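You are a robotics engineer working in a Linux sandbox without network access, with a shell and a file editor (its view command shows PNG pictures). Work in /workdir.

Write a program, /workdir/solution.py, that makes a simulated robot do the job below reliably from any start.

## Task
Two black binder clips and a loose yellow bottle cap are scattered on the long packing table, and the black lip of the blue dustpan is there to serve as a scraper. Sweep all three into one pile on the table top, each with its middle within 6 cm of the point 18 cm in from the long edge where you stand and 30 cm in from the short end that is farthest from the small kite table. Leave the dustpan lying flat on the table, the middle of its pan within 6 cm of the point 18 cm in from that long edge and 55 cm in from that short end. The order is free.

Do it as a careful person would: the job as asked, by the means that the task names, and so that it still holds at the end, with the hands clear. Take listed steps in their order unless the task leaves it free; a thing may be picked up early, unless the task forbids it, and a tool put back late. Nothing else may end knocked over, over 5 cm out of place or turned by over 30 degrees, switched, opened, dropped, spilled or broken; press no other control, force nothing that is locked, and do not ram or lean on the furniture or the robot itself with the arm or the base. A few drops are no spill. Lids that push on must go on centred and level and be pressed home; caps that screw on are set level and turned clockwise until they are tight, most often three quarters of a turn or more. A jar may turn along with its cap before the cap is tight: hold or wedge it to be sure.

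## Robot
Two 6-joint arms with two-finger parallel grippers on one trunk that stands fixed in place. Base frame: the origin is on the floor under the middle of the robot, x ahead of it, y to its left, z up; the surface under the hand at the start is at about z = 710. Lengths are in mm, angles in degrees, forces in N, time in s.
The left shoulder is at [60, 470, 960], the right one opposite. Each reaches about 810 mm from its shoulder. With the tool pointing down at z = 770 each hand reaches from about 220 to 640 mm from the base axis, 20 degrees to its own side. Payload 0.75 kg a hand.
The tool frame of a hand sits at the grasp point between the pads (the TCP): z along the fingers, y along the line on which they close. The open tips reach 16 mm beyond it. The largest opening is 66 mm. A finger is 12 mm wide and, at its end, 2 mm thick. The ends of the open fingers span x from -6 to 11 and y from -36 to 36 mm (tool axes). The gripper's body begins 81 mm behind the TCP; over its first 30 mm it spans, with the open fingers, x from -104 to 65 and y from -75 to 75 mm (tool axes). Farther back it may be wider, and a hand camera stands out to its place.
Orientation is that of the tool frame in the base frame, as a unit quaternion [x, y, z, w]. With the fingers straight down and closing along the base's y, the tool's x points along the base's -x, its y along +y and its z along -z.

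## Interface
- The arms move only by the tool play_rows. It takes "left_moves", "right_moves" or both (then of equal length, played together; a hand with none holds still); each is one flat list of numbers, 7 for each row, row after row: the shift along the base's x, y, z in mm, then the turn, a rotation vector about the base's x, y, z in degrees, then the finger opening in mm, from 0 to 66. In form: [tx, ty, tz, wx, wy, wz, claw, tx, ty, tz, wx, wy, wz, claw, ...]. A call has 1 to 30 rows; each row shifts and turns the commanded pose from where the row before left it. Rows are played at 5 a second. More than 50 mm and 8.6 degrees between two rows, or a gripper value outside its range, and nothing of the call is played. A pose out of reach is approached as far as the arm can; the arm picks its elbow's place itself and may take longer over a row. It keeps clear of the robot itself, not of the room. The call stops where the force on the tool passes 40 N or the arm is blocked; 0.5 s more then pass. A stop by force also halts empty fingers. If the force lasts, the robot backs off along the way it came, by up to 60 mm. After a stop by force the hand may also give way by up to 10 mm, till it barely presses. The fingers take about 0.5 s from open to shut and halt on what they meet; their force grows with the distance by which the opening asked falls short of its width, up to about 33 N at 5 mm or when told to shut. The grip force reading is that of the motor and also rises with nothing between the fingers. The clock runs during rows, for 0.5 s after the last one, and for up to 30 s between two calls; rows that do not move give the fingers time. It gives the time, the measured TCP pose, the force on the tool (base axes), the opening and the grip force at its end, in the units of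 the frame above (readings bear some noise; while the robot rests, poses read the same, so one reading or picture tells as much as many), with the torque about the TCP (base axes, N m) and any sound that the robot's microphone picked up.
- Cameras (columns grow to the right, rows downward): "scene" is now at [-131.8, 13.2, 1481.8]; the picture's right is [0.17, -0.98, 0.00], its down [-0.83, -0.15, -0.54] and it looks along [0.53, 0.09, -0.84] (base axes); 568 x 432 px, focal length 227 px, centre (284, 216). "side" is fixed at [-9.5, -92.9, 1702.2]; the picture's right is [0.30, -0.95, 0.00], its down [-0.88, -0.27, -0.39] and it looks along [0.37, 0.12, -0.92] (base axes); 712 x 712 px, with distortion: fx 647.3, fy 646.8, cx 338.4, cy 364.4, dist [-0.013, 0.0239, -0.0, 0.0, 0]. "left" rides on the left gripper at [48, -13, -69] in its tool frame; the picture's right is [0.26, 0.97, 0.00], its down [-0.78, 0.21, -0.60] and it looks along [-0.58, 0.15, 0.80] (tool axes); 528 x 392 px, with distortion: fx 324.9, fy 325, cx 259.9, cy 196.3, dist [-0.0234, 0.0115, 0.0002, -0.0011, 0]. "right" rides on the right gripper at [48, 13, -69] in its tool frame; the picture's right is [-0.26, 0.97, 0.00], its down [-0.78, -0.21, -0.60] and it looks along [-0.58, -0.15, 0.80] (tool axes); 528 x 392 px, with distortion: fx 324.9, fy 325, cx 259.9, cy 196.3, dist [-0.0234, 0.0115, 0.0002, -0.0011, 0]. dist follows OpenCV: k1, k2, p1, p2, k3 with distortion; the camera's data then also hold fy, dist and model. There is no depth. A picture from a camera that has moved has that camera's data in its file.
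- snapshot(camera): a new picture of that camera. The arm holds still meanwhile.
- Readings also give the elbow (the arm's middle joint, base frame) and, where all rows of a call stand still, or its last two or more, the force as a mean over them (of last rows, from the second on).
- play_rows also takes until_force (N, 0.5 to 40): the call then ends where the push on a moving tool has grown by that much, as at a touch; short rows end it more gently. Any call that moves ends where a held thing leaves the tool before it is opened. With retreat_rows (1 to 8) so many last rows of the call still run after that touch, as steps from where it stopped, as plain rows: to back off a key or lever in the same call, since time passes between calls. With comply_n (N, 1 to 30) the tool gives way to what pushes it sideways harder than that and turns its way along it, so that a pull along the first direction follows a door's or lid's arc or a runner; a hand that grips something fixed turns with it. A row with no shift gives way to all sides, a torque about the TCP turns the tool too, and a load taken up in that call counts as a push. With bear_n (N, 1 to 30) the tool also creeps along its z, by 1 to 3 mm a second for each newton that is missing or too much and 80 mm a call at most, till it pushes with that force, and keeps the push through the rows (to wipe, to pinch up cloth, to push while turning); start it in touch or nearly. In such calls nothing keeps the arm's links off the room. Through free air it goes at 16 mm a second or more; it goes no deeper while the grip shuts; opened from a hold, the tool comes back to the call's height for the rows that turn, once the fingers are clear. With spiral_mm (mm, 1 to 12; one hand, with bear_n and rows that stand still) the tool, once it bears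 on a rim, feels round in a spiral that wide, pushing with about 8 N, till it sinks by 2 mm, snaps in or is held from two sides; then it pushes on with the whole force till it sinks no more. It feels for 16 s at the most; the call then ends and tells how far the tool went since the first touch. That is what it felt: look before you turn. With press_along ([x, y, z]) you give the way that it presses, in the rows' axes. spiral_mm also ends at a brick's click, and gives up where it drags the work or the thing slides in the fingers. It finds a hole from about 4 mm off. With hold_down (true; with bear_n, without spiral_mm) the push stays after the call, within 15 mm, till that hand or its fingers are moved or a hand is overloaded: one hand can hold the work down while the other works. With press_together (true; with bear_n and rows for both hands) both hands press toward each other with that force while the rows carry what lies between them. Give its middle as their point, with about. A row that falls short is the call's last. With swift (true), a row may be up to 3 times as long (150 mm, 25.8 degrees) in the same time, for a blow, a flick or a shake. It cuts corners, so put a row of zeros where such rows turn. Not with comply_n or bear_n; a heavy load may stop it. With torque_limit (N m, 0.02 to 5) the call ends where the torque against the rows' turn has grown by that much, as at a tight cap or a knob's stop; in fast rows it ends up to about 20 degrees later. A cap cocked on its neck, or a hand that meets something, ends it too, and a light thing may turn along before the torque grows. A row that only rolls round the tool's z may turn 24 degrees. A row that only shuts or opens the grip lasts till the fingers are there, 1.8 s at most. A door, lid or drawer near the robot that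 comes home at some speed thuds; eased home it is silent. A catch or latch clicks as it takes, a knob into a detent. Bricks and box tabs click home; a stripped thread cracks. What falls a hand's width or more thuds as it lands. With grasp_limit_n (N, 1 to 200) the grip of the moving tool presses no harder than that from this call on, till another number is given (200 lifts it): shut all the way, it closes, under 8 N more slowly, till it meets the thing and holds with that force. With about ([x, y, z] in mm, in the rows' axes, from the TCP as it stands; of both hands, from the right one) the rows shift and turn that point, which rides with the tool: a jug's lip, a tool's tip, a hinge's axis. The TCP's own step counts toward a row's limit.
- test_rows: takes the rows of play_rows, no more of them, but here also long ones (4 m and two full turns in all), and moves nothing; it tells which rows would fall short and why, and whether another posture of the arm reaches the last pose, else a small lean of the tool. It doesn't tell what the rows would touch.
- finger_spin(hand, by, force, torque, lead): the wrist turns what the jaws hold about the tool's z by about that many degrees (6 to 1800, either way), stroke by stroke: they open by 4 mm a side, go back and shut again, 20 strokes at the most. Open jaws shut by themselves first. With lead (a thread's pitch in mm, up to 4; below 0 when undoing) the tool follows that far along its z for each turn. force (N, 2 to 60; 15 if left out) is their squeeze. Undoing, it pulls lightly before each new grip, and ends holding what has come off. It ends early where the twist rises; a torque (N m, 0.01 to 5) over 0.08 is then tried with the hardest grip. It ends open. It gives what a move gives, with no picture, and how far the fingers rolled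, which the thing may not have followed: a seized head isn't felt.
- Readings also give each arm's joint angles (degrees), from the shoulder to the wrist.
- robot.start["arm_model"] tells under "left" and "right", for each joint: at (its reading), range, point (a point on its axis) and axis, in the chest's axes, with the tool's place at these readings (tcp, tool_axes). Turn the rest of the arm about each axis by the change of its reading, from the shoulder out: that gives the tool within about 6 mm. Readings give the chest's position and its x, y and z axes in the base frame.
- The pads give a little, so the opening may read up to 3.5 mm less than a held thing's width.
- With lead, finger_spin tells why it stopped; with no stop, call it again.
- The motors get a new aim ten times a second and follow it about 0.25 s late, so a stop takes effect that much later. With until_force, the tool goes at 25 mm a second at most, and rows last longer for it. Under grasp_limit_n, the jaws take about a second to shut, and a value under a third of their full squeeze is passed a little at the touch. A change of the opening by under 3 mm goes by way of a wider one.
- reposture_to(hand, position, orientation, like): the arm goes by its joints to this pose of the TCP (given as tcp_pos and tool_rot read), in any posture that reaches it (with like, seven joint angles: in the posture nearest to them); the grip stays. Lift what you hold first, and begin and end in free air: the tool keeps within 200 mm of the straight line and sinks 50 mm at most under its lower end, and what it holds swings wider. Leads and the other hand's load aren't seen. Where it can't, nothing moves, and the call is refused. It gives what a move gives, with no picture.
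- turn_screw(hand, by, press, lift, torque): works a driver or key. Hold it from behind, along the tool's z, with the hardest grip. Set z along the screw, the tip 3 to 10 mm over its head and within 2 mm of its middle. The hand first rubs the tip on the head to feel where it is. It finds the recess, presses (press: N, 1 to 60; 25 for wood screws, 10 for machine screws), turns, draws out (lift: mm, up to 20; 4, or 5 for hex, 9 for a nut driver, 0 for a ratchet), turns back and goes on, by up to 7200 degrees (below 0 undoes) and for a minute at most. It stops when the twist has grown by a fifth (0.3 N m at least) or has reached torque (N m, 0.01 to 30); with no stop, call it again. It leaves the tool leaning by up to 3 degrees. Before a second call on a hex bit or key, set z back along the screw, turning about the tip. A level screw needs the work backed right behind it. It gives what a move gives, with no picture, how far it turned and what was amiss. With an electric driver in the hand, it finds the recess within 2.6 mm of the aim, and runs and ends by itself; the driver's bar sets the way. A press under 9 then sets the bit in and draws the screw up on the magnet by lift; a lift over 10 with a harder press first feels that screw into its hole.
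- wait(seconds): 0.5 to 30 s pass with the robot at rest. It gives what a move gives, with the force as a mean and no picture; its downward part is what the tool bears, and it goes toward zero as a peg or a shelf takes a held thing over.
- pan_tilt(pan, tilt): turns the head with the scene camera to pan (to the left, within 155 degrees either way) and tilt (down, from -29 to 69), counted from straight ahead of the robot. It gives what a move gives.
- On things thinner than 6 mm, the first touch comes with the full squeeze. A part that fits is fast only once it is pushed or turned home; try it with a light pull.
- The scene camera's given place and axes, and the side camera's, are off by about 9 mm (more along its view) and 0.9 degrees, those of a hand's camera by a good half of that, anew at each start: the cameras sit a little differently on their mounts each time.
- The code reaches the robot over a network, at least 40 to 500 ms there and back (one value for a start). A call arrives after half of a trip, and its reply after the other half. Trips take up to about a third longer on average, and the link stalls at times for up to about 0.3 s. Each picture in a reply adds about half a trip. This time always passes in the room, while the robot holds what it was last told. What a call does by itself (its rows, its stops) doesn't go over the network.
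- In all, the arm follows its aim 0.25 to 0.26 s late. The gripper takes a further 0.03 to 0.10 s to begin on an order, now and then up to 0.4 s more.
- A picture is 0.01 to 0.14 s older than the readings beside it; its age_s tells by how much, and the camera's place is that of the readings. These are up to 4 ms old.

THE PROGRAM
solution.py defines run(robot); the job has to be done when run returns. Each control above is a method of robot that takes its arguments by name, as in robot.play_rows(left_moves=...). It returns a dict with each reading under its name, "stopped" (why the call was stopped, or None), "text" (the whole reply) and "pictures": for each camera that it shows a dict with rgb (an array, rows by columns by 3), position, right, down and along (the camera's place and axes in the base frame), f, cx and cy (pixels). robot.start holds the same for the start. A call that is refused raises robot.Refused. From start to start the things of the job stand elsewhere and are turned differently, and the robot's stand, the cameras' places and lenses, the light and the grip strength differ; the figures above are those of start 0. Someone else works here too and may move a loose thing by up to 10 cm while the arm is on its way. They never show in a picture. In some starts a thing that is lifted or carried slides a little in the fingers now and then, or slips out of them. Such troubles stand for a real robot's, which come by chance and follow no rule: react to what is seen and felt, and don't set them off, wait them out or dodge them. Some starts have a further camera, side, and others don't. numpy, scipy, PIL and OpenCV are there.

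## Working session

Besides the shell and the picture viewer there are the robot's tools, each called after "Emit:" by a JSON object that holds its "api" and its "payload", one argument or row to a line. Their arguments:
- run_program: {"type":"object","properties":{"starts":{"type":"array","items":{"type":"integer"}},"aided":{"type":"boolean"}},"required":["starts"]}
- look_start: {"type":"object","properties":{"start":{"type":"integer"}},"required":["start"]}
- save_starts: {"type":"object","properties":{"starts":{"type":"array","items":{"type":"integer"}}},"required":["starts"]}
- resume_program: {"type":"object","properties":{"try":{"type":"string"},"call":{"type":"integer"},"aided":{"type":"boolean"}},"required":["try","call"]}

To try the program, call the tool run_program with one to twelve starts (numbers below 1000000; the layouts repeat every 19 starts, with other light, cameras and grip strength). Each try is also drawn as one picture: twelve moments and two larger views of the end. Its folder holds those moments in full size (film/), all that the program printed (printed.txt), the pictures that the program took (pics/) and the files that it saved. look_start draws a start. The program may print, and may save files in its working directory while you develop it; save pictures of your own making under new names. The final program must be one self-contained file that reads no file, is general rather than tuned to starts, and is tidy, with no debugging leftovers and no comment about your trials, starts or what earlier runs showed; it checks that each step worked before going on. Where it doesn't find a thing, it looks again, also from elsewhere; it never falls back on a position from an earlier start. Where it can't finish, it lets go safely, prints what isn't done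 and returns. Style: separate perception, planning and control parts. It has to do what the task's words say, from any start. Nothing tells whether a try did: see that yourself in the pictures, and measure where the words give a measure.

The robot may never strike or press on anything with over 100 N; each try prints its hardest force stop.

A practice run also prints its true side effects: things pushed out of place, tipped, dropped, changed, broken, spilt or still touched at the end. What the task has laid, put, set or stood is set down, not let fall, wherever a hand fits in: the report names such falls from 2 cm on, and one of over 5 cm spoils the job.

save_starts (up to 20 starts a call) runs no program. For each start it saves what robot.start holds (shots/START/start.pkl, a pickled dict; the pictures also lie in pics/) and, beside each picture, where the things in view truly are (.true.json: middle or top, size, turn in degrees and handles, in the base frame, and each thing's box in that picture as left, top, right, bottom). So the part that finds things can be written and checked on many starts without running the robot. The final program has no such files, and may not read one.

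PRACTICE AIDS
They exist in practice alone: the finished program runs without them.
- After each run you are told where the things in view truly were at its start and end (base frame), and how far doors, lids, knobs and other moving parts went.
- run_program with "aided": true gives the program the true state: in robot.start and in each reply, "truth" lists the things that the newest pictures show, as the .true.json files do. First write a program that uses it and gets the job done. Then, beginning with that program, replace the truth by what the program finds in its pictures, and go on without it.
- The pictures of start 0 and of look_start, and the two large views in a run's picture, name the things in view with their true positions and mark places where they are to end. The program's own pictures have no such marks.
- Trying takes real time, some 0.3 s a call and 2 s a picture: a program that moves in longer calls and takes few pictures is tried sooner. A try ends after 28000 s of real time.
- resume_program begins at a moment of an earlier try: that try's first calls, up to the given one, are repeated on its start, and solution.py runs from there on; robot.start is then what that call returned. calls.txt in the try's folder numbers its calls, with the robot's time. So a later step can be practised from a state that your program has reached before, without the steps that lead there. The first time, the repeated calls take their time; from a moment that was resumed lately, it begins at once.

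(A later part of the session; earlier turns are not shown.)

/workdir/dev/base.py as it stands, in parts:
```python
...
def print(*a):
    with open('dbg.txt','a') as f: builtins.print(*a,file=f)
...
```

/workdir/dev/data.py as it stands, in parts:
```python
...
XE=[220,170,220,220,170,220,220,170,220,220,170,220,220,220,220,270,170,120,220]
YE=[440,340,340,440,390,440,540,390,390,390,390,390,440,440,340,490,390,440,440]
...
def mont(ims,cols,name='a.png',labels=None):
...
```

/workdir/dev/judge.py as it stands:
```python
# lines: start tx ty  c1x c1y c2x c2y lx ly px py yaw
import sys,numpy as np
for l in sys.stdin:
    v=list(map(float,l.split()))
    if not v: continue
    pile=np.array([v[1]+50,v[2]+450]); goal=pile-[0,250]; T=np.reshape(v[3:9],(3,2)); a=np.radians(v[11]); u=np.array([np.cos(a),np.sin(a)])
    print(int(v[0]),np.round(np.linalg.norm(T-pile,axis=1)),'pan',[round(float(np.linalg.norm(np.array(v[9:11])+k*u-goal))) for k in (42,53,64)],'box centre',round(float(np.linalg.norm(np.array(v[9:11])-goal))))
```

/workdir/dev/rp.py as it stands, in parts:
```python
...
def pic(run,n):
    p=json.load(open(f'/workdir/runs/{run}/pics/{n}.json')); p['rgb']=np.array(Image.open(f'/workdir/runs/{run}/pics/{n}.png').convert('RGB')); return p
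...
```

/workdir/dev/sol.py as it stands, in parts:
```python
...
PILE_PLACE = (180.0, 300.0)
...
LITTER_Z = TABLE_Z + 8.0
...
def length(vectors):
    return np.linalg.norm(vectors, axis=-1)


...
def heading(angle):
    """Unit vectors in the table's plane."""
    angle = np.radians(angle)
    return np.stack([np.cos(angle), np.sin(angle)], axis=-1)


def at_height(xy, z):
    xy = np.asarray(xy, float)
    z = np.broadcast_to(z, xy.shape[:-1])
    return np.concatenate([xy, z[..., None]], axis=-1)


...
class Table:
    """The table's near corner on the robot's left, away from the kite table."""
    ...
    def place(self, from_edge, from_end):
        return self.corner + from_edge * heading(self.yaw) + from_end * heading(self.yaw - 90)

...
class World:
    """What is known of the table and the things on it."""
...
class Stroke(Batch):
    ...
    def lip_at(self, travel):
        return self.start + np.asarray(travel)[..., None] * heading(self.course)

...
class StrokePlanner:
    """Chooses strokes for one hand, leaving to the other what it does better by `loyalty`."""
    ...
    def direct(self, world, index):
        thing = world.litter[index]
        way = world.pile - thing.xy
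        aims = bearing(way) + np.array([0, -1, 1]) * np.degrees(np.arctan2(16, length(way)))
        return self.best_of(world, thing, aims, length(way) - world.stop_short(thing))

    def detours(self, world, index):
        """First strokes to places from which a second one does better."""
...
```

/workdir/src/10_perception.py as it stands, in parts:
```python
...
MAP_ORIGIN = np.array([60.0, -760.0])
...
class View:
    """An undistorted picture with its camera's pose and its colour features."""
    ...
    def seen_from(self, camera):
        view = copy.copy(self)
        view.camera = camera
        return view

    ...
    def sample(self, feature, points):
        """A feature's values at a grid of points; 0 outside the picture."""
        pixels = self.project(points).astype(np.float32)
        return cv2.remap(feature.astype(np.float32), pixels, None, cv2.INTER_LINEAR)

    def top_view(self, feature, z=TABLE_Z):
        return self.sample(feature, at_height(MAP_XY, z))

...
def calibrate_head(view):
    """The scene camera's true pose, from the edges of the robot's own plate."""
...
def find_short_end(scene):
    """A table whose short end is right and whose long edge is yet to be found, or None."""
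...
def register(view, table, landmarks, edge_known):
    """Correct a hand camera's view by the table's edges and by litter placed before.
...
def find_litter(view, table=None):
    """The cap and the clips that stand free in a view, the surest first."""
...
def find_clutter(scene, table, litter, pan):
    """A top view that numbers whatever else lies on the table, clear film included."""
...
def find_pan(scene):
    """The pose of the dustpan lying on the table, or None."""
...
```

View /workdir/runs/030_start950004/film.png

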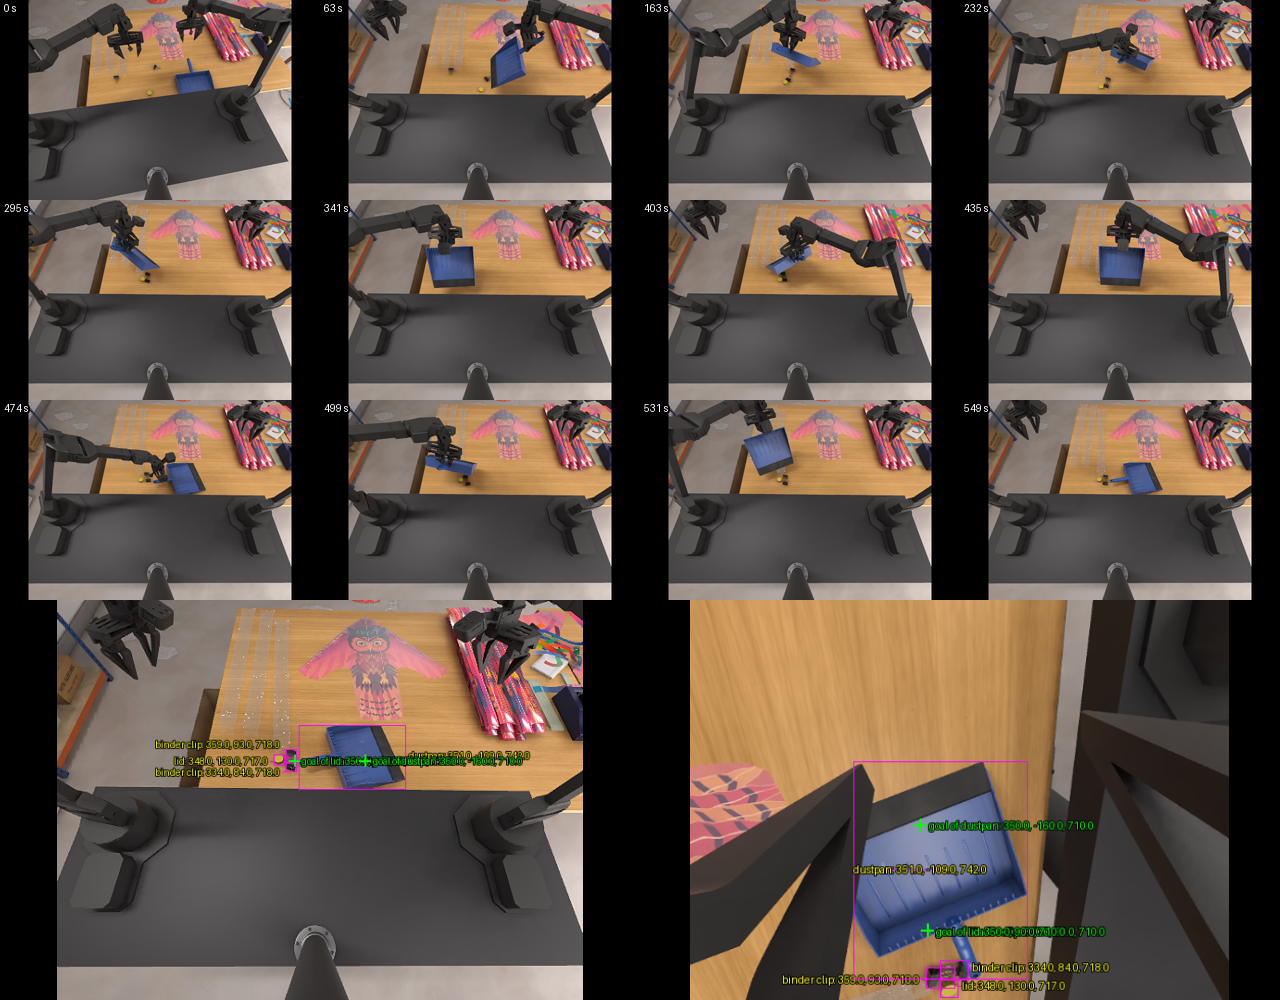

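```bash
cd /workdir && cp solution.py dev/solution_v8_plain.py && cd dev && python3 judge.py <<'E'
760012 350 -310 407 179 437 130 379 131 387 -68 -61
760013 350 -310 394 160 413 121 383 118 383 -67 -60
760014 350 -410 406 67 417 36 393 23 378 -143 -62
760015 400 -260 472 213 454 180 431 170 425 -14 -61
760016 300 -360 354 55 356 104 325 53 354 -107 -74
760017 250 -310 286 165 321 115 282 132 326 -55 -103
760018 350 -310 369 165 404 148 362 139 391 -48 -61
950000 350 -310 382 169 418 120 385 120 386 -70 -62
950001 300 -410 343 69 396 44 354 8 344 -153 -75
950002 350 -410 365 40 424 50 397 19 390 -147 -61
950003 350 -310 401 151 418 122 373 125 387 -70 -61
950004 300 -360 359 93 334 84 348 130 351 -109 -75
E
ls ../runs/030_start950004 ../runs/030_start950004/pics; cut -c1-150 ../runs/030_start950004/calls.txt | head -30
```

```text
760012 [40. 38. 23.] pan [9, 13, 23] box centre 44
760013 [21. 23. 28.] pan [8, 10, 19] box centre 46
760014 [28. 17. 18.] pan [30, 20, 13] box centre 71
760015 [32. 11. 28.] pan [10, 1, 12] box centre 52
760016 [35. 15. 45.] pan [20, 19, 23] box centre 53
760017 [29. 33. 20.] pan [22, 14, 14] box centre 61
760018 [40.  9. 38.] pan [28, 23, 23] box centre 63
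950000 [34. 27. 25.] pan [6, 13, 23] box centre 42
950001 [30. 46. 32.] pan [17, 10, 12] box centre 57
950002 [35. 26. 21.] pan [28, 23, 22] box centre 64
950003 [11. 25. 31.] pan [8, 14, 24] box centre 42
950004 [ 9. 17. 40.] pan [16, 15, 21] box centre 51
../runs/030_start950004:
calls.txt
film
film.png
pics
printed.txt
solution.py

../runs/030_start950004/pics:
000_left.json
000_left.png
000_right.json
000_right.png
000_scene.json
000_scene.png
000_side.json
000_side.png
005_scene.json
005_scene.png
006_left.json
006_left.png
007_scene.json
007_scene.png
010_scene.json
010_scene.png
011_right.json
011_right.png
014_scene.json
014_scene.png
019_scene.json
019_scene.png
023_scene.json
023_scene.png
032_scene.json
032_scene.png
034_scene.json
034_scene.png
037_scene.json
037_scene.png
046_scene.json
046_scene.png
048_scene.json
048_scene.png
051_scene.json
051_scene.png
060_scene.json
060_scene.png
063_scene.json
063_scene.png
064_left.json
064_left.png
067_scene.json
067_scene.png
072_scene.json
072_scene.png
075_scene.json
075_scene.png
083_scene.json
083_scene.png
085_scene.json
085_scene.png
087_scene.json
087_scene.png
095_scene.json
095_scene.png
097_scene.json
097_scene.png
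099_scene.json
099_scene.png
107_scene.json
107_scene.png
109_scene.json
109_scene.png
112_scene.json
112_scene.png
120_scene.json
120_scene.png
122_scene.json
122_scene.png
126_scene.json
126_scene.png
133_scene.json
133_scene.png
135_scene.json
135_scene.png
137_scene.json
137_scene.png
144_scene.json
144_scene.png
146_scene.json
146_scene.png
147_left.json
147_left.png
150_scene.json
150_scene.png
154_scene.json
154_scene.png
157_scene.json
157_scene.png
164_scene.json
164_scene.png
166_scene.json
166_scene.png
169_scene.json
169_scene.png
176_scene.json
176_scene.png
178_scene.json
178_scene.png
180_scene.json
180_scene.png
187_scene.json
187_scene.png
189_scene.json
189_scene.png
191_scene.json
191_scene.png
198_scene.json
198_scene.png
200_scene.json
200_scene.png
207_scene.json
207_scene.png
209_scene.json
209_scene.png
212_scene.json
212_scene.png
219_scene.json
219_scene.png
221_scene.json
221_scene.png
222_right.json
222_right.png
225_scene.json
225_scene.png
229_scene.json
229_scene.png
231_scene.json
231_scene.png
238_scene.json
238_scene.png
240_scene.json
240_scene.png
243_scene.json
243_scene.png
250_scene.json
250_scene.png
252_scene.json
252_scene.png
255_scene.json
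255_scene.png
262_scene.json
262_scene.png
264_scene.json
264_scene.png
265_left.json
265_left.png
268_scene.json
268_scene.png
272_scene.json
272_scene.png
274_scene.json
274_scene.png
281_scene.json
281_scene.png
283_scene.json
283_scene.png
285_scene.json
285_scene.png
292_scene.json
292_scene.png
294_scene.json
294_scene.png
296_scene.json
296_scene.png
303_scene.json
303_scene.png
305_scene.json
305_scene.png
312_scene.json
312_scene.png
1 3.9 s play_rows
2 7.8 s play_rows
3 9.1 s pan_tilt
4 9.3 s snapshot
5 9.8 s snapshot
6 10.2 s snapshot
7 16.3 s play_rows
8 16.5 s snapshot
9 16.8 s snapshot
10 19.5 s play_rows
11 20.6 s play_rows
12 20.8 s snapshot
13 22.6 s play_rows
14 24.9 s play_rows
15 29.3 s play_rows
16 29.4 s snapshot
17 40.8 s play_rows
18 42.1 s play_rows
19 42.3 s snapshot
20 44.7 s play_rows
21 46.2 s play_rows
22 48.5 s play_rows
23 51.0 s play_rows
24 52.2 s play_rows
25 54.9 s play_rows
26 55.1 s snapshot
27 56.4 s play_rows
28 56.6 s snapshot
29 62.6 s play_rows
30 62.8 s snapshot
```

```bash
cd /workdir/dev && cat rp.py && cat seq.py && cat nudge.py | head -60
```

```text
from sol import *
import json,sys
from PIL import Image
from data import mont
def pic(run,n):
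    p=json.load(open(f'/workdir/runs/{run}/pics/{n}.json')); p['rgb']=np.array(Image.open(f'/workdir/runs/{run}/pics/{n}.png').convert('RGB')); return p
def show(p,v,pan,px,k=5):
    sh=pan_shapes(v,pan); c=np.vstack(sh); lo=np.maximum(c.min(0).astype(int)-12,0); hi=c.max(0).astype(int)+12
    im=cv2.resize(p['rgb'][lo[1]:hi[1],lo[0]:hi[0]],None,fx=k,fy=k,interpolation=cv2.INTER_CUBIC)
    T=lambda q:np.round((q-lo+0.5)*k-0.5).astype(np.int32)
    for s in sh: cv2.polylines(im,[cv2.convexHull(T(s))],True,(0,255,0),1)
    for q in T(px): cv2.circle(im,q.tolist(),1,(255,0,0),-1)
    return im
if __name__=='__main__':
    ims=[]
    for n in sys.argv[2:]:
        p=pic(sys.argv[1],n+'_scene'); v=View(p); c=calibrate_head(v); print(n,'cal',((c.pos-v.camera.pos)@c.rot).round(1),to_rotvec(c.rot@v.camera.rot.T).round(2)); scene=v.seen_from(c)
        blue=blue_on_table(scene); middle=scene.ground(np.argwhere(blue).mean(0)[::-1],TABLE_Z+20); R=[]
        for yaw in range(0,360,30):
            pan_at=lambda x:pan_pose(middle+x[:2]+145*heading(yaw+x[2]),wrap(yaw+x[2]))
            x,share=match_outline(scene,blue,pan_at,[40,40,20],(5,0.7)); R.append((share,pan_mismatch(scene,pan_at(x)),pan_at(x)))
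        R.sort(key=lambda r:3*r[1]-r[0]); print(blue.sum(),[(round(r[0],2),round(float(r[1]),3),round(float(r[2].yaw))) for r in R[:6]])
        ims.append(show(p,scene,R[0][2],zero_crossings(pan_background(scene,blue),ndimage.binary_dilation(blue,iterations=2))))
    mont(ims,2)
# seq.py RUN [first last]: scene pictures of a run as top views
from sol import *
from data import mont
import pickle,sys,glob
L=pickle.load(open('/workdir/runs/'+sys.argv[1]+'/log.pkl','rb')); a,b=map(int,sys.argv[2:4]) if len(sys.argv)>2 else (0,9999)
S=[(i,l['pictures']['scene']) for i,(n,kw,l,h) in enumerate(L) if n=='snapshot' and kw['camera']=='scene']
cam=calibrate_head(View(S[0][1])); ims=[];lab=[]
for i,p in S:
    if a<=i<=b:
        v=View(p).seen_from(cam); o=np.dstack([v.top_view(p['rgb'][...,k]) for k in range(3)]); w=v.top_view(v.warmth)
        o=np.clip(o*200/np.percentile(o[100:300,300:500,0],80),0,255); o[...,2]+=np.clip((0.95-w)*200,0,50)*(o[...,0]>120); o=np.clip(o,0,255).astype(np.uint8).copy()
        for t in find_litter(v): cv2.circle(o,np.round((t.xy-MAP_ORIGIN)/2).astype(int)[::-1].tolist(),14,(0,255,0))
        ims.append(o[::-1,::-1][40:320,60:510]); lab.append(i)
mont(ims[:20],4,labels=lab)
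import glob,re,numpy as np
R=[]
for f in sorted(glob.glob('../runs/02[0-7]*/dbg.txt')+glob.glob('../runs/01[7-9]*/dbg.txt')):
    seen=sw=None
    for l in open(f):
        if 'TABLE' in l: pile=np.array(eval(re.search(r'\(.*?\)',l)[0]))
        if 'SEEN' in l:
            s=[(k,np.array(eval(p))) for k,p in re.findall(r'(cap|clip)(\(.*?\))',l)]
            if sw is not None and len(s)==3==len(seen):
                P=[np.array(eval(p)) for p in re.findall(r'\(.*?\)',sw)]; exp=P[2:]
                i=np.argmax([np.linalg.norm(e-t[1]) for e,t in zip(exp,seen)]); k,p=seen[i]; u=(pile-p)/np.linalg.norm(pile-p)
                if np.linalg.norm(exp[i]-pile)<35:
                    q=min([x for kk,x in s if kk==k and np.linalg.norm(x-exp[i])<70] or [None],key=lambda x:0 if x is None else (x-pile)@u)
                    others=[x for kk,x in s if x is not q]
                    n=sum(np.linalg.norm(t[1]-pile)<60 for j,t in enumerate(seen) if j!=i)
                    if q is not None: R.append((k,np.linalg.norm(p-pile),n,(q-exp[i])@u,np.linalg.norm(q-pile),[(kk,x-pile,u,x is q or min(np.linalg.norm(x-t[1]) for t in seen if t[0]==kk)) for kk,x in s]))
            seen=s; sw=None
        if 'SWEEP' in l: sw=l
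        if 'Trying again' in l: sw=None
lim={'cap':46,'clip':35}
for k in ('clip','cap'):
  for name,sel in (('nudge',lambda r:r[1]<80),('long',lambda r:r[1]>=80)):
    S=[r for r in R if r[0]==k and sel(r) and r[2]==2]
    if not S: continue
    print(k,name,len(S),'overshoot pct',np.percentile([r[3] for r in S],[5,25,50,75,95]).round())
    for back in (0,3,6,9,12):
        ok=[all(np.linalg.norm(x-u*(back if m is True else min(back,m)))<=lim[kk] for kk,x,u,m in r[5]) for r in S]
        print('   back',back,'done',round(np.mean(ok),2))
```

```bash
cd /workdir/dev && cat > seq2.py <<'E'
# seq2.py RUN [first last]: the pile's surroundings in every scene picture of a plain run
from rp import *
from data import XE,YE
import glob,os
run=sys.argv[1]; s=int(run.split('start')[1])%19; T=Table(np.array([XE[s],YE[s]]),0.); pile=T.place(*PILE_PLACE)
a,b=map(int,sys.argv[2:4]) if len(sys.argv)>2 else (1,9999)
N=[os.path.basename(f)[:-4] for f in sorted(glob.glob(f'../runs/{run}/pics/*_scene.png'))][1:]
v=View(pic(run,N[0])); cam=calibrate_head(v); v=v.seen_from(cam); tb=find_short_end(v); r=register(View(pic(run,'006_left')),tb,find_litter(v,tb),False)
if r: T=r[1]; print('pile true',pile,'est',T.place(*PILE_PLACE).round()); pile=T.place(*PILE_PLACE)
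ims=[];lab=[];last=None
G=pile+np.moveaxis(np.indices((300,300)),0,-1)*-1.0+[180,170]
for n in N:
    if not a<=int(n[:3])<=b: continue
    p=pic(run,n); v=View(p).seen_from(cam); L=find_litter(v,T)
    same=last is not None and len(L)==3 and all(min(length(t.xy-u.xy) for u in last)<2.5 for t in L)
    print(n,[(t.kind,(t.xy-pile).round().astype(int).tolist(),round(float(length(t.xy-pile)))) for t in L],'same' if same else '')
    if len(L)<3 or same: continue
    last=L
    o=np.dstack([v.sample(p['rgb'][...,k],at_height(G,LITTER_Z)) for k in range(3)]).clip(0,255).astype(np.uint8).copy()
    for t in L: cv2.circle(o,np.round([180,170]-(t.xy-pile)).astype(int)[::-1].tolist(),2,(0,255,0))
    for r_ in (35,60): cv2.circle(o,(170,180),r_,(255,255,255))
    ims.append(o); lab.append(n[:3])
mont(ims[:20],5,labels=lab)
E
python3 seq2.py 030_start950004; grep -n "def mont" -A12 data.py
```

```text
pile true [350.  90.] est [352.  88.]
005_scene [('cap', [-80, -110], 136), ('clip', [128, -179], 221), ('clip', [79, 104], 131)] 
007_scene [('cap', [-80, -110], 136), ('clip', [128, -179], 221), ('clip', [79, 104], 131)] same
010_scene [('cap', [-80, -110], 136), ('clip', [128, -180], 221), ('clip', [79, 104], 131)] same
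014_scene [('cap', [-80, -110], 136), ('clip', [128, -180], 221), ('clip', [79, 104], 131)] same
019_scene [('cap', [-81, -110], 136), ('clip', [128, -180], 221), ('clip', [80, 104], 131)] same
023_scene [('cap', [-80, -110], 136), ('clip', [128, -180], 221), ('clip', [80, 104], 131)] same
032_scene [('cap', [-80, -110], 136), ('clip', [3, -148], 148), ('clip', [79, 104], 131)] 
034_scene [('cap', [-81, -109], 136), ('clip', [3, -148], 148), ('clip', [80, 104], 131)] same
037_scene [('cap', [-80, -110], 136), ('clip', [2, -148], 148), ('clip', [80, 104], 131)] same
046_scene [('cap', [-84, -18], 86), ('clip', [79, 104], 131), ('clip', [-6, -18], 19)] 
048_scene [('cap', [-84, -18], 85), ('clip', [-6, -18], 19), ('clip', [80, 104], 131)] same
051_scene [('cap', [-83, -18], 85), ('clip', [-6, -18], 19), ('clip', [79, 104], 131)] same
060_scene [('cap', [-84, -18], 86), ('clip', [-6, -18], 19), ('clip', [79, 104], 131)] same
063_scene [('cap', [-84, -18], 86), ('clip', [-6, -18], 19), ('clip', [79, 103], 130)] same
067_scene [('cap', [-84, -18], 86), ('clip', [-6, -18], 19), ('clip', [79, 103], 130)] same
072_scene [('cap', [-84, -18], 86), ('clip', [-6, -18], 19), ('clip', [79, 104], 131)] same
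075_scene [('cap', [-84, -18], 85)] 
083_scene [] 
085_scene [('cap', [-23, -4], 23), ('clip', [-2, -19], 20), ('clip', [79, 103], 130)] 
087_scene [('cap', [-22, -4], 23), ('clip', [-2, -19], 19), ('clip', [80, 104], 132)] same
095_scene [('cap', [-23, -4], 24), ('clip', [-5, -23], 23), ('clip', [76, -48], 90)] 
097_scene [('cap', [-23, -4], 23), ('clip', [-5, -22], 23), ('clip', [79, -49], 94)] 
099_scene [('cap', [-23, -4], 23), ('clip', [77, -49], 91), ('clip', [-5, -23], 23)] same
107_scene [('cap', [-88, 14], 89), ('clip', [-68, 4], 68)] 
109_scene [('cap', [-89, 15], 90), ('clip', [-67, 3], 68), ('clip', [16, -10], 19)] 
112_scene [('cap', [-88, 15], 89)] 
120_scene [] 
122_scene [('cap', [-20, 7], 22), ('clip', [56, -21], 60), ('clip', [-2, -8], 8)] 
126_scene [('cap', [-20, 7], 21), ('clip', [-3, -8], 9), ('clip', [57, -23], 61)] same
133_scene [('cap', [-59, 23], 64), ('clip', [-54, -10], 55)] 
135_scene [('cap', [-59, 23], 63), ('clip', [1, -20], 20), ('clip', [-54, -10], 55)] 
137_scene [('cap', [-60, 23], 64), ('clip', [-55, -10], 56), ('clip', [0, -20], 20)] same
144_scene [('cap', [-59, 23], 63), ('clip', [-55, -10], 55), ('clip', [1, -20], 20)] same
146_scene [('cap', [-59, 23], 63), ('clip', [-54, -10], 55), ('clip', [1, -20], 20)] same
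150_scene [('cap', [-59, 23], 63), ('clip', [-54, -10], 55), ('clip', [1, -20], 20)] same
154_scene [('cap', [-59, 22], 63), ('clip', [-54, -10], 55), ('clip', [0, -20], 20)] same
157_scene [] 
164_scene [] 
166_scene [('cap', [1, 15], 15), ('clip', [-14, -14], 20), ('clip', [39, -14], 42)] 
169_scene [('cap', [1, 16], 16), ('clip', [-14, -15], 21), ('clip', [41, -15], 43)] same
176_scene [('cap', [-10, 35], 36), ('clip', [7, 8], 10), ('clip', [-49, -9], 50)] 
178_scene [('cap', [-10, 35], 36), ('clip', [-48, -8], 49), ('clip', [-13, 7], 15)] 
180_scene [] 
187_scene [] 
189_scene [('cap', [-8, 45], 45), ('clip', [-12, 14], 18), ('clip', [40, 27], 48)] 
191_scene [('cap', [-8, 45], 46), ('clip', [-13, 13], 18), ('clip', [40, 27], 49)] same
198_scene [('cap', [-18, 32], 37), ('clip', [-39, -2], 39), ('clip', [15, 1], 15)] 
200_scene [] 
207_scene [] 
209_scene [('cap', [-4, 34], 34), ('clip', [-8, 4], 9), ('clip', [47, 17], 50)] 
212_scene [('cap', [-4, 33], 34), ('clip', [-8, 3], 9), ('clip', [44, 16], 47)] 
219_scene [('cap', [-4, 33], 33), ('clip', [-8, 3], 9), ('clip', [45, 16], 48)] same
221_scene [('cap', [-4, 33], 33), ('clip', [-8, 3], 8), ('clip', [46, 16], 49)] same
225_scene [('cap', [-4, 34], 34), ('clip', [-8, 3], 9), ('clip', [46, 16], 48)] same
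229_scene [('cap', [-4, 33], 34), ('clip', [-8, 4], 9), ('clip', [46, 16], 49)] same
231_scene [('cap', [-3, 33], 33), ('clip', [-7, 3], 7), ('clip', [42, 14], 44)] 
238_scene [('cap', [-22, 24], 33), ('clip', [-52, -28], 59)] 
240_scene [('cap', [-21, 24], 32), ('clip', [-53, -28], 60), ('clip', [-1, -17], 17)] 
243_scene [('cap', [-21, 23], 31)] 
250_scene [] 
252_scene [('cap', [-5, 30], 30), ('clip', [-11, -22], 25), ('clip', [42, -8], 43)] 
255_scene [('cap', [-5, 30], 30), ('clip', [-11, -22], 24), ('clip', [43, -8], 44)] same
262_scene [('cap', [-5, 29], 30), ('clip', [-11, -22], 25), ('clip', [43, -8], 43)] same
264_scene [('cap', [-5, 30], 30), ('clip', [-11, -22], 25)] 
268_scene [('cap', [-5, 30], 30), ('clip', [-11, -22], 25), ('clip', [42, -9], 43)] same
272_scene [('cap', [-5, 29], 30), ('clip', [-11, -22], 25), ('clip', [42, -9], 43)] same
274_scene [('cap', [-5, 29], 30), ('clip', [42, -7], 43), ('clip', [-10, -21], 24)] same
281_scene [('cap', [-5, 29], 29), ('clip', [-37, -19], 42), ('clip', [15, -1], 15)] 
283_scene [('cap', [-5, 29], 30), ('clip', [19, -1], 19), ('clip', [-38, -20], 43)] 
285_scene [] 
292_scene [] 
294_scene [('cap', [-2, 39], 39), ('clip', [-7, 10], 12), ('clip', [49, 15], 52)] 
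296_scene [('cap', [-3, 39], 39), ('clip', [-7, 9], 11), ('clip', [47, 14], 49)] same
303_scene [('cap', [-3, 40], 40), ('clip', [-34, -2], 34), ('clip', [21, 0], 21)] 
305_scene [('cap', [-3, 40], 40), ('clip', [-34, -2], 34), ('clip', [20, -1], 20)] same
312_scene [('cap', [-3, 40], 40), ('clip', [-34, -2], 34), ('clip', [21, -1], 21)] same
14:def mont(ims,cols,name='a.png',labels=None):
15-    h=max(i.shape[0] for i in ims); w=max(i.shape[1] for i in ims); o=[]
16-    for k,i in enumerate(ims):
17-        c=np.zeros((h+2,w+2,3),np.uint8); c[:i.shape[0],:i.shape[1]]=i if i.ndim==3 else i[...,None]
18-        if labels is not None: cv2.putText(c,str(labels[k]),(3,14),0,.5,(0,255,0),1)
19-        o.append(c)
20-    while len(o)%cols: o.append(o[0]*0)
21-    cv2.imwrite('/workdir/pics/'+name,np.vstack([np.hstack(o[i:i+cols]) for i in range(0,len(o),cols)])[...,::-1])
```

View /workdir/pics/a.png

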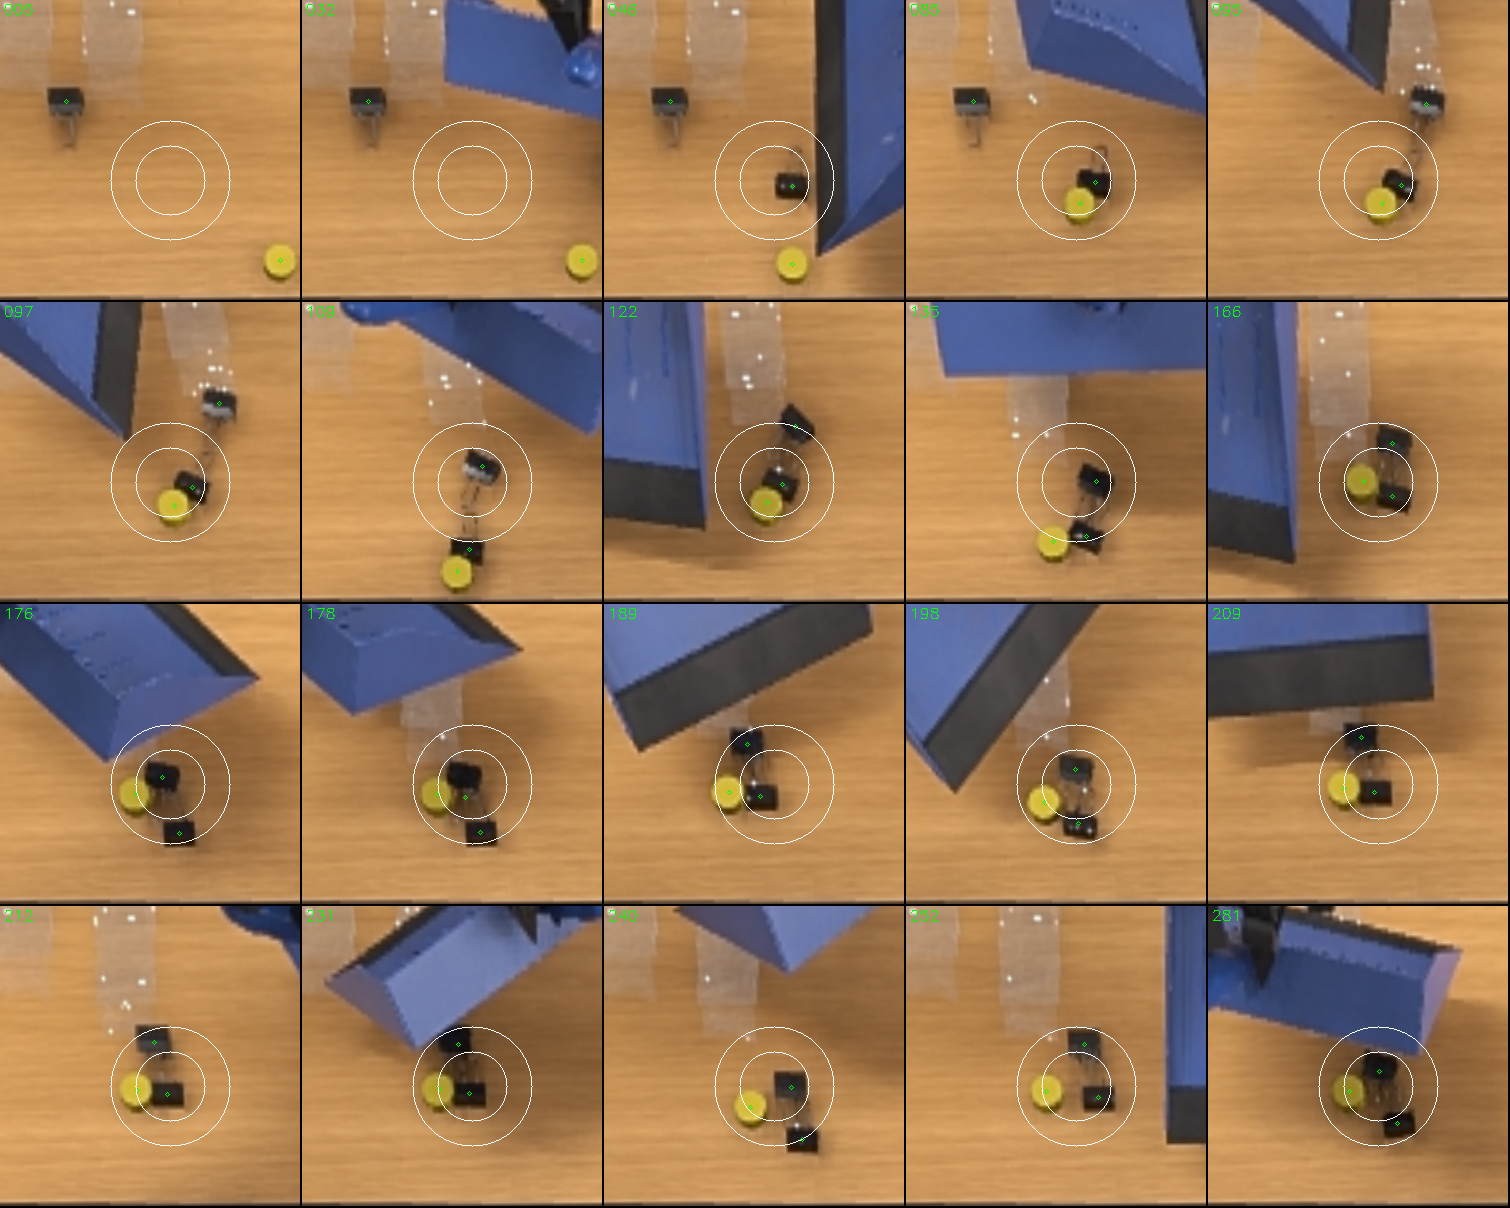

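```bash
cd /workdir/dev && python3 nudge.py; cat wires.py; cat sim2.py; cat shove.py; ls -d ../runs/*_start* | python3 -c "
import sys
for l in sys.stdin:
    l=l.strip()
    if int(l.split('start')[1])%19==4: print(l)"
```

```text
clip nudge 81 overshoot pct [-10.  -0.   4.   9.  23.]
   back 0 done 0.41
   back 3 done 0.41
   back 6 done 0.42
   back 9 done 0.42
   back 12 done 0.37
clip long 78 overshoot pct [-19.  -8.  -3.   2.  11.]
   back 0 done 0.67
   back 3 done 0.63
   back 6 done 0.5
   back 9 done 0.42
   back 12 done 0.33
cap nudge 7 overshoot pct [-5. -1.  3.  5.  6.]
   back 0 done 0.43
   back 3 done 0.43
   back 6 done 0.43
   back 9 done 0.43
   back 12 done 0.43
cap long 27 overshoot pct [-5. -3. -0.  2.  2.]
   back 0 done 0.41
   back 3 done 0.41
   back 6 done 0.41
   back 9 done 0.41
   back 12 done 0.44
from sol import *
from data import mont
import pickle,glob
S=[]
for d in sorted(glob.glob('../runs/01[2-57]*')):
    L=pickle.load(open(d+'/log.pkl','rb')); cam=None; last=[]
    for n,kw,l,h in L:
        if n=='pan_tilt': cam=None
        if n=='snapshot' and kw['camera']=='scene':
            C=[t for t in l.get('truth',[]) if t['name']=='binder clip']; C=[t for t in C if not any(length(np.subtract(t['centre'],q))<5 for q in last)]
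            if cam is not None and not C: continue
            v=View(l['pictures']['scene']); cam=cam or calibrate_head(v); v=v.seen_from(cam); F=find_litter(v)
            for t in C:
                m=sorted([s for s in F if s.kind=='clip' and length(s.xy-t['centre'][:2])<28],key=lambda s:abs(length(s.xy-t['centre'][:2])-17))
                if m: last.append(t['centre']); S.append(dict(run=d,pic=l['pictures']['scene'],cam=(cam.pos,cam.rot),xy=m[0].xy,true=np.array(t['centre'][:2]),yaw=t['yaw'],others=[(s.kind,s.xy) for s in F if s is not m[0]]))
pickle.dump(S,open('wires.pkl','wb')); print(len(S)); print(np.percentile([length(s['xy']-s['true']) for s in S],[0,5,50,95,100]))
ims=[]
for s in S[::len(S)//40][:40]:
    v=View(s['pic']).seen_from(Pose(*s['cam'])); g=s['xy']+np.moveaxis(np.indices((160,160)),0,-1)*-0.75+60
    im=np.dstack([v.sample(s['pic']['rgb'][...,i],at_height(g,LITTER_Z)) for i in range(3)]).astype(np.uint8).copy()
    e=s['xy']+55*(s['true']-s['xy'])/length(s['true']-s['xy']); cv2.circle(im,tuple((((s['xy']+60-e)/.75)[::-1]).astype(int).tolist()),3,(0,255,0),-1); ims.append(im)
mont(ims,10)
from sim import *
from multiprocessing import Pool
def one(a):
    k,seed=a; tb,c,L,lip,yaw=W[k]; r=np.random.default_rng(seed*100+k); T=Table(*tb); pan=pan_pose(lip,yaw)
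    while True:
        S=[Sighting(l[0],l[1].astype(float).copy(),1) for l in sorted(L,key=lambda l:(l[0],-l[1][1]))]; i=r.integers(3); S[i].xy=S[i].xy+r.uniform(50,100)*heading(r.uniform(0,360)); w=World(T,c,S)
        if T.inset(S[i].xy)>30 and not w.clutter_at(S[i].xy) and Rest(lip,np.array(yaw),0,np.array(0.)).litter_gap(S)>0: break
    xy=S[i].xy.copy(); out,ok=sim(w,pan); n=sum('/p' in o for o in out)
    print(k,seed,ok,S[i].kind,xy,'edge',tb[0],n,'' if ok and n<7 else ' '.join(out[:12]),flush=True)
if __name__=='__main__':
    with Pool(2) as p: p.map(one,[(k,s) for s in range(3) for k in range(19)],1)


_work = Job.work
def work(j):
    j.look_with_free_hands(); arm = j.rig.arms['right']; pan = j.pan
    lean, roll = combinations(range(-40, 21, 10), range(-40, 41, 10))
    holds = turn("x", roll) @ turn("y", -lean) @ turn("z", 180 * (abs(pan.yaw) > 150)) @ TOOL_DOWN
    g = Pose(np.tile(pan.point(GRIP), (len(holds), 1)), pan.rot @ holds)
    e = Pose(g.pos + ([-30, -90, 0] if abs(pan.yaw) > 150 else [-80, 0, 0]), g.rot)
    room = np.min([slack('right', t) for t in (g, e, over(g, 80), over(e, 80))], axis=0)
    b = np.argmin(np.where(room > 3, np.hypot(lean, roll) + 2 * lack(room, 15), np.inf))
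    for _ in range(3):
        try: j.pull_out(arm, g[b], e[b]); break
        except Setback as s: print('prelude', s); break
    _work(j)
Job.work = work
../runs/009_start99
../runs/013_start4
../runs/015_start4
../runs/015_start99
../runs/017_start4
../runs/018_start3804
../runs/020_start5704
../runs/021_start7604
../runs/023_start9504
../runs/024_start190004
../runs/026_start380004
../runs/028_start760004
../runs/030_start950004
```

```bash
cd /workdir/dev && cat > t.py <<'E'
from rp import *
from data import XE,YE
run='030_start950004'
v=View(pic(run,'005_scene')); cam=calibrate_head(v); v=v.seen_from(cam); tb=find_short_end(v); T=register(View(pic(run,'006_left')),tb,find_litter(v,tb),False)[1]
ims=[]
for n in ('007','063','146','221','264','312'):
    p=pic(run,n+'_scene'); v=View(p).seen_from(cam); L=find_litter(v,T); pan=find_pan(v); C=find_clutter(v,T,L,pan)
    o=np.dstack([v.top_view(p['rgb'][...,k]) for k in range(3)]).clip(0,255).astype(np.uint8).copy()
    o[(C>0)&~ndimage.binary_erosion(C>0)]=(0,0,255)
    if n=='063':
        W=World(T,C,find_litter(View(pic(run,'085_scene')).seen_from(cam),T)); P=StrokePlanner('left',40,60,[])
        opts=list(P.direct(W,2)); print('direct');
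        for w,h,s in opts: print(round(w),h,s)
        opts=sorted(P.detours(W,2),key=lambda o:-o[0])
        for w,h,s in opts[:6]: print(round(w),h,s)
        s=opts[0][2]
        for tr in (0,s.travel):
            q=s.lip_at(tr)+np.outer([-121,121],heading(s.front+90)); q=np.round((q-MAP_ORIGIN)/2).astype(int)[:,::-1]; cv2.line(o,q[0].tolist(),q[1].tolist(),(255,0,0))
    ims.append(cv2.resize(o[::-1,::-1][0:330,160:400],None,fx=2,fy=2))
mont(ims,3)
E
python3 t.py
```

```text
direct
-3 left Stroke(start=array([460.70095506, 241.58337649]), course=np.float64(-120.41586848676789), front=np.float64(-120.41586848676789), travel=np.float64(155.2079588275403), drawn=np.float64(0.0), pitch=np.float64(47.0), bank=np.float64(0.0), score=np.float64(-2.8699967054538718))
-44 left Stroke(start=array([466.58204837, 237.6286781 ]), course=np.float64(-127.42127541549259), front=np.float64(-127.42127541549259), travel=np.float64(90.0), drawn=np.float64(0.0), pitch=np.float64(47.0), bank=np.float64(0.0), score=np.float64(-76.92468117494349))
-54 left Stroke(start=array([466.58204837, 237.6286781 ]), course=np.float64(-127.42127541549259), front=np.float64(-127.42127541549259), travel=np.float64(135.0), drawn=np.float64(0.0), pitch=np.float64(47.0), bank=np.float64(0.0), score=np.float64(-99.11702176241525))
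-56 left Stroke(start=array([448.702059  , 246.90520911]), course=np.float64(-107.42127541549259), front=np.float64(-107.42127541549259), travel=np.float64(90.0), drawn=np.float64(0.0), pitch=np.float64(47.0), bank=np.float64(0.0), score=np.float64(-47.23062085923906))
-80 left Stroke(start=array([461.36495466, 252.28910779]), course=np.float64(-147.42127541549257), front=np.float64(-147.42127541549257), travel=np.float64(90.0), drawn=np.float64(0.0), pitch=np.float64(47.0), bank=np.float64(-0.0), score=np.float64(-112.41395217840494))
-103 left Stroke(start=array([480.32267977, 238.35692257]), course=np.float64(-167.42127541549257), front=np.float64(-167.42127541549257), travel=np.float64(90.0), drawn=np.float64(0.0), pitch=np.float64(55.0), bank=np.float64(-0.0), score=np.float64(-147.74796263432813))
-103 left Stroke(start=array([488.66684519, 252.20650279]), course=np.float64(-87.42127541549259), front=np.float64(-87.42127541549259), travel=np.float64(90.0), drawn=np.float64(0.0), pitch=np.float64(47.0), bank=np.float64(5.5), score=np.float64(-23.624344236048263))
```

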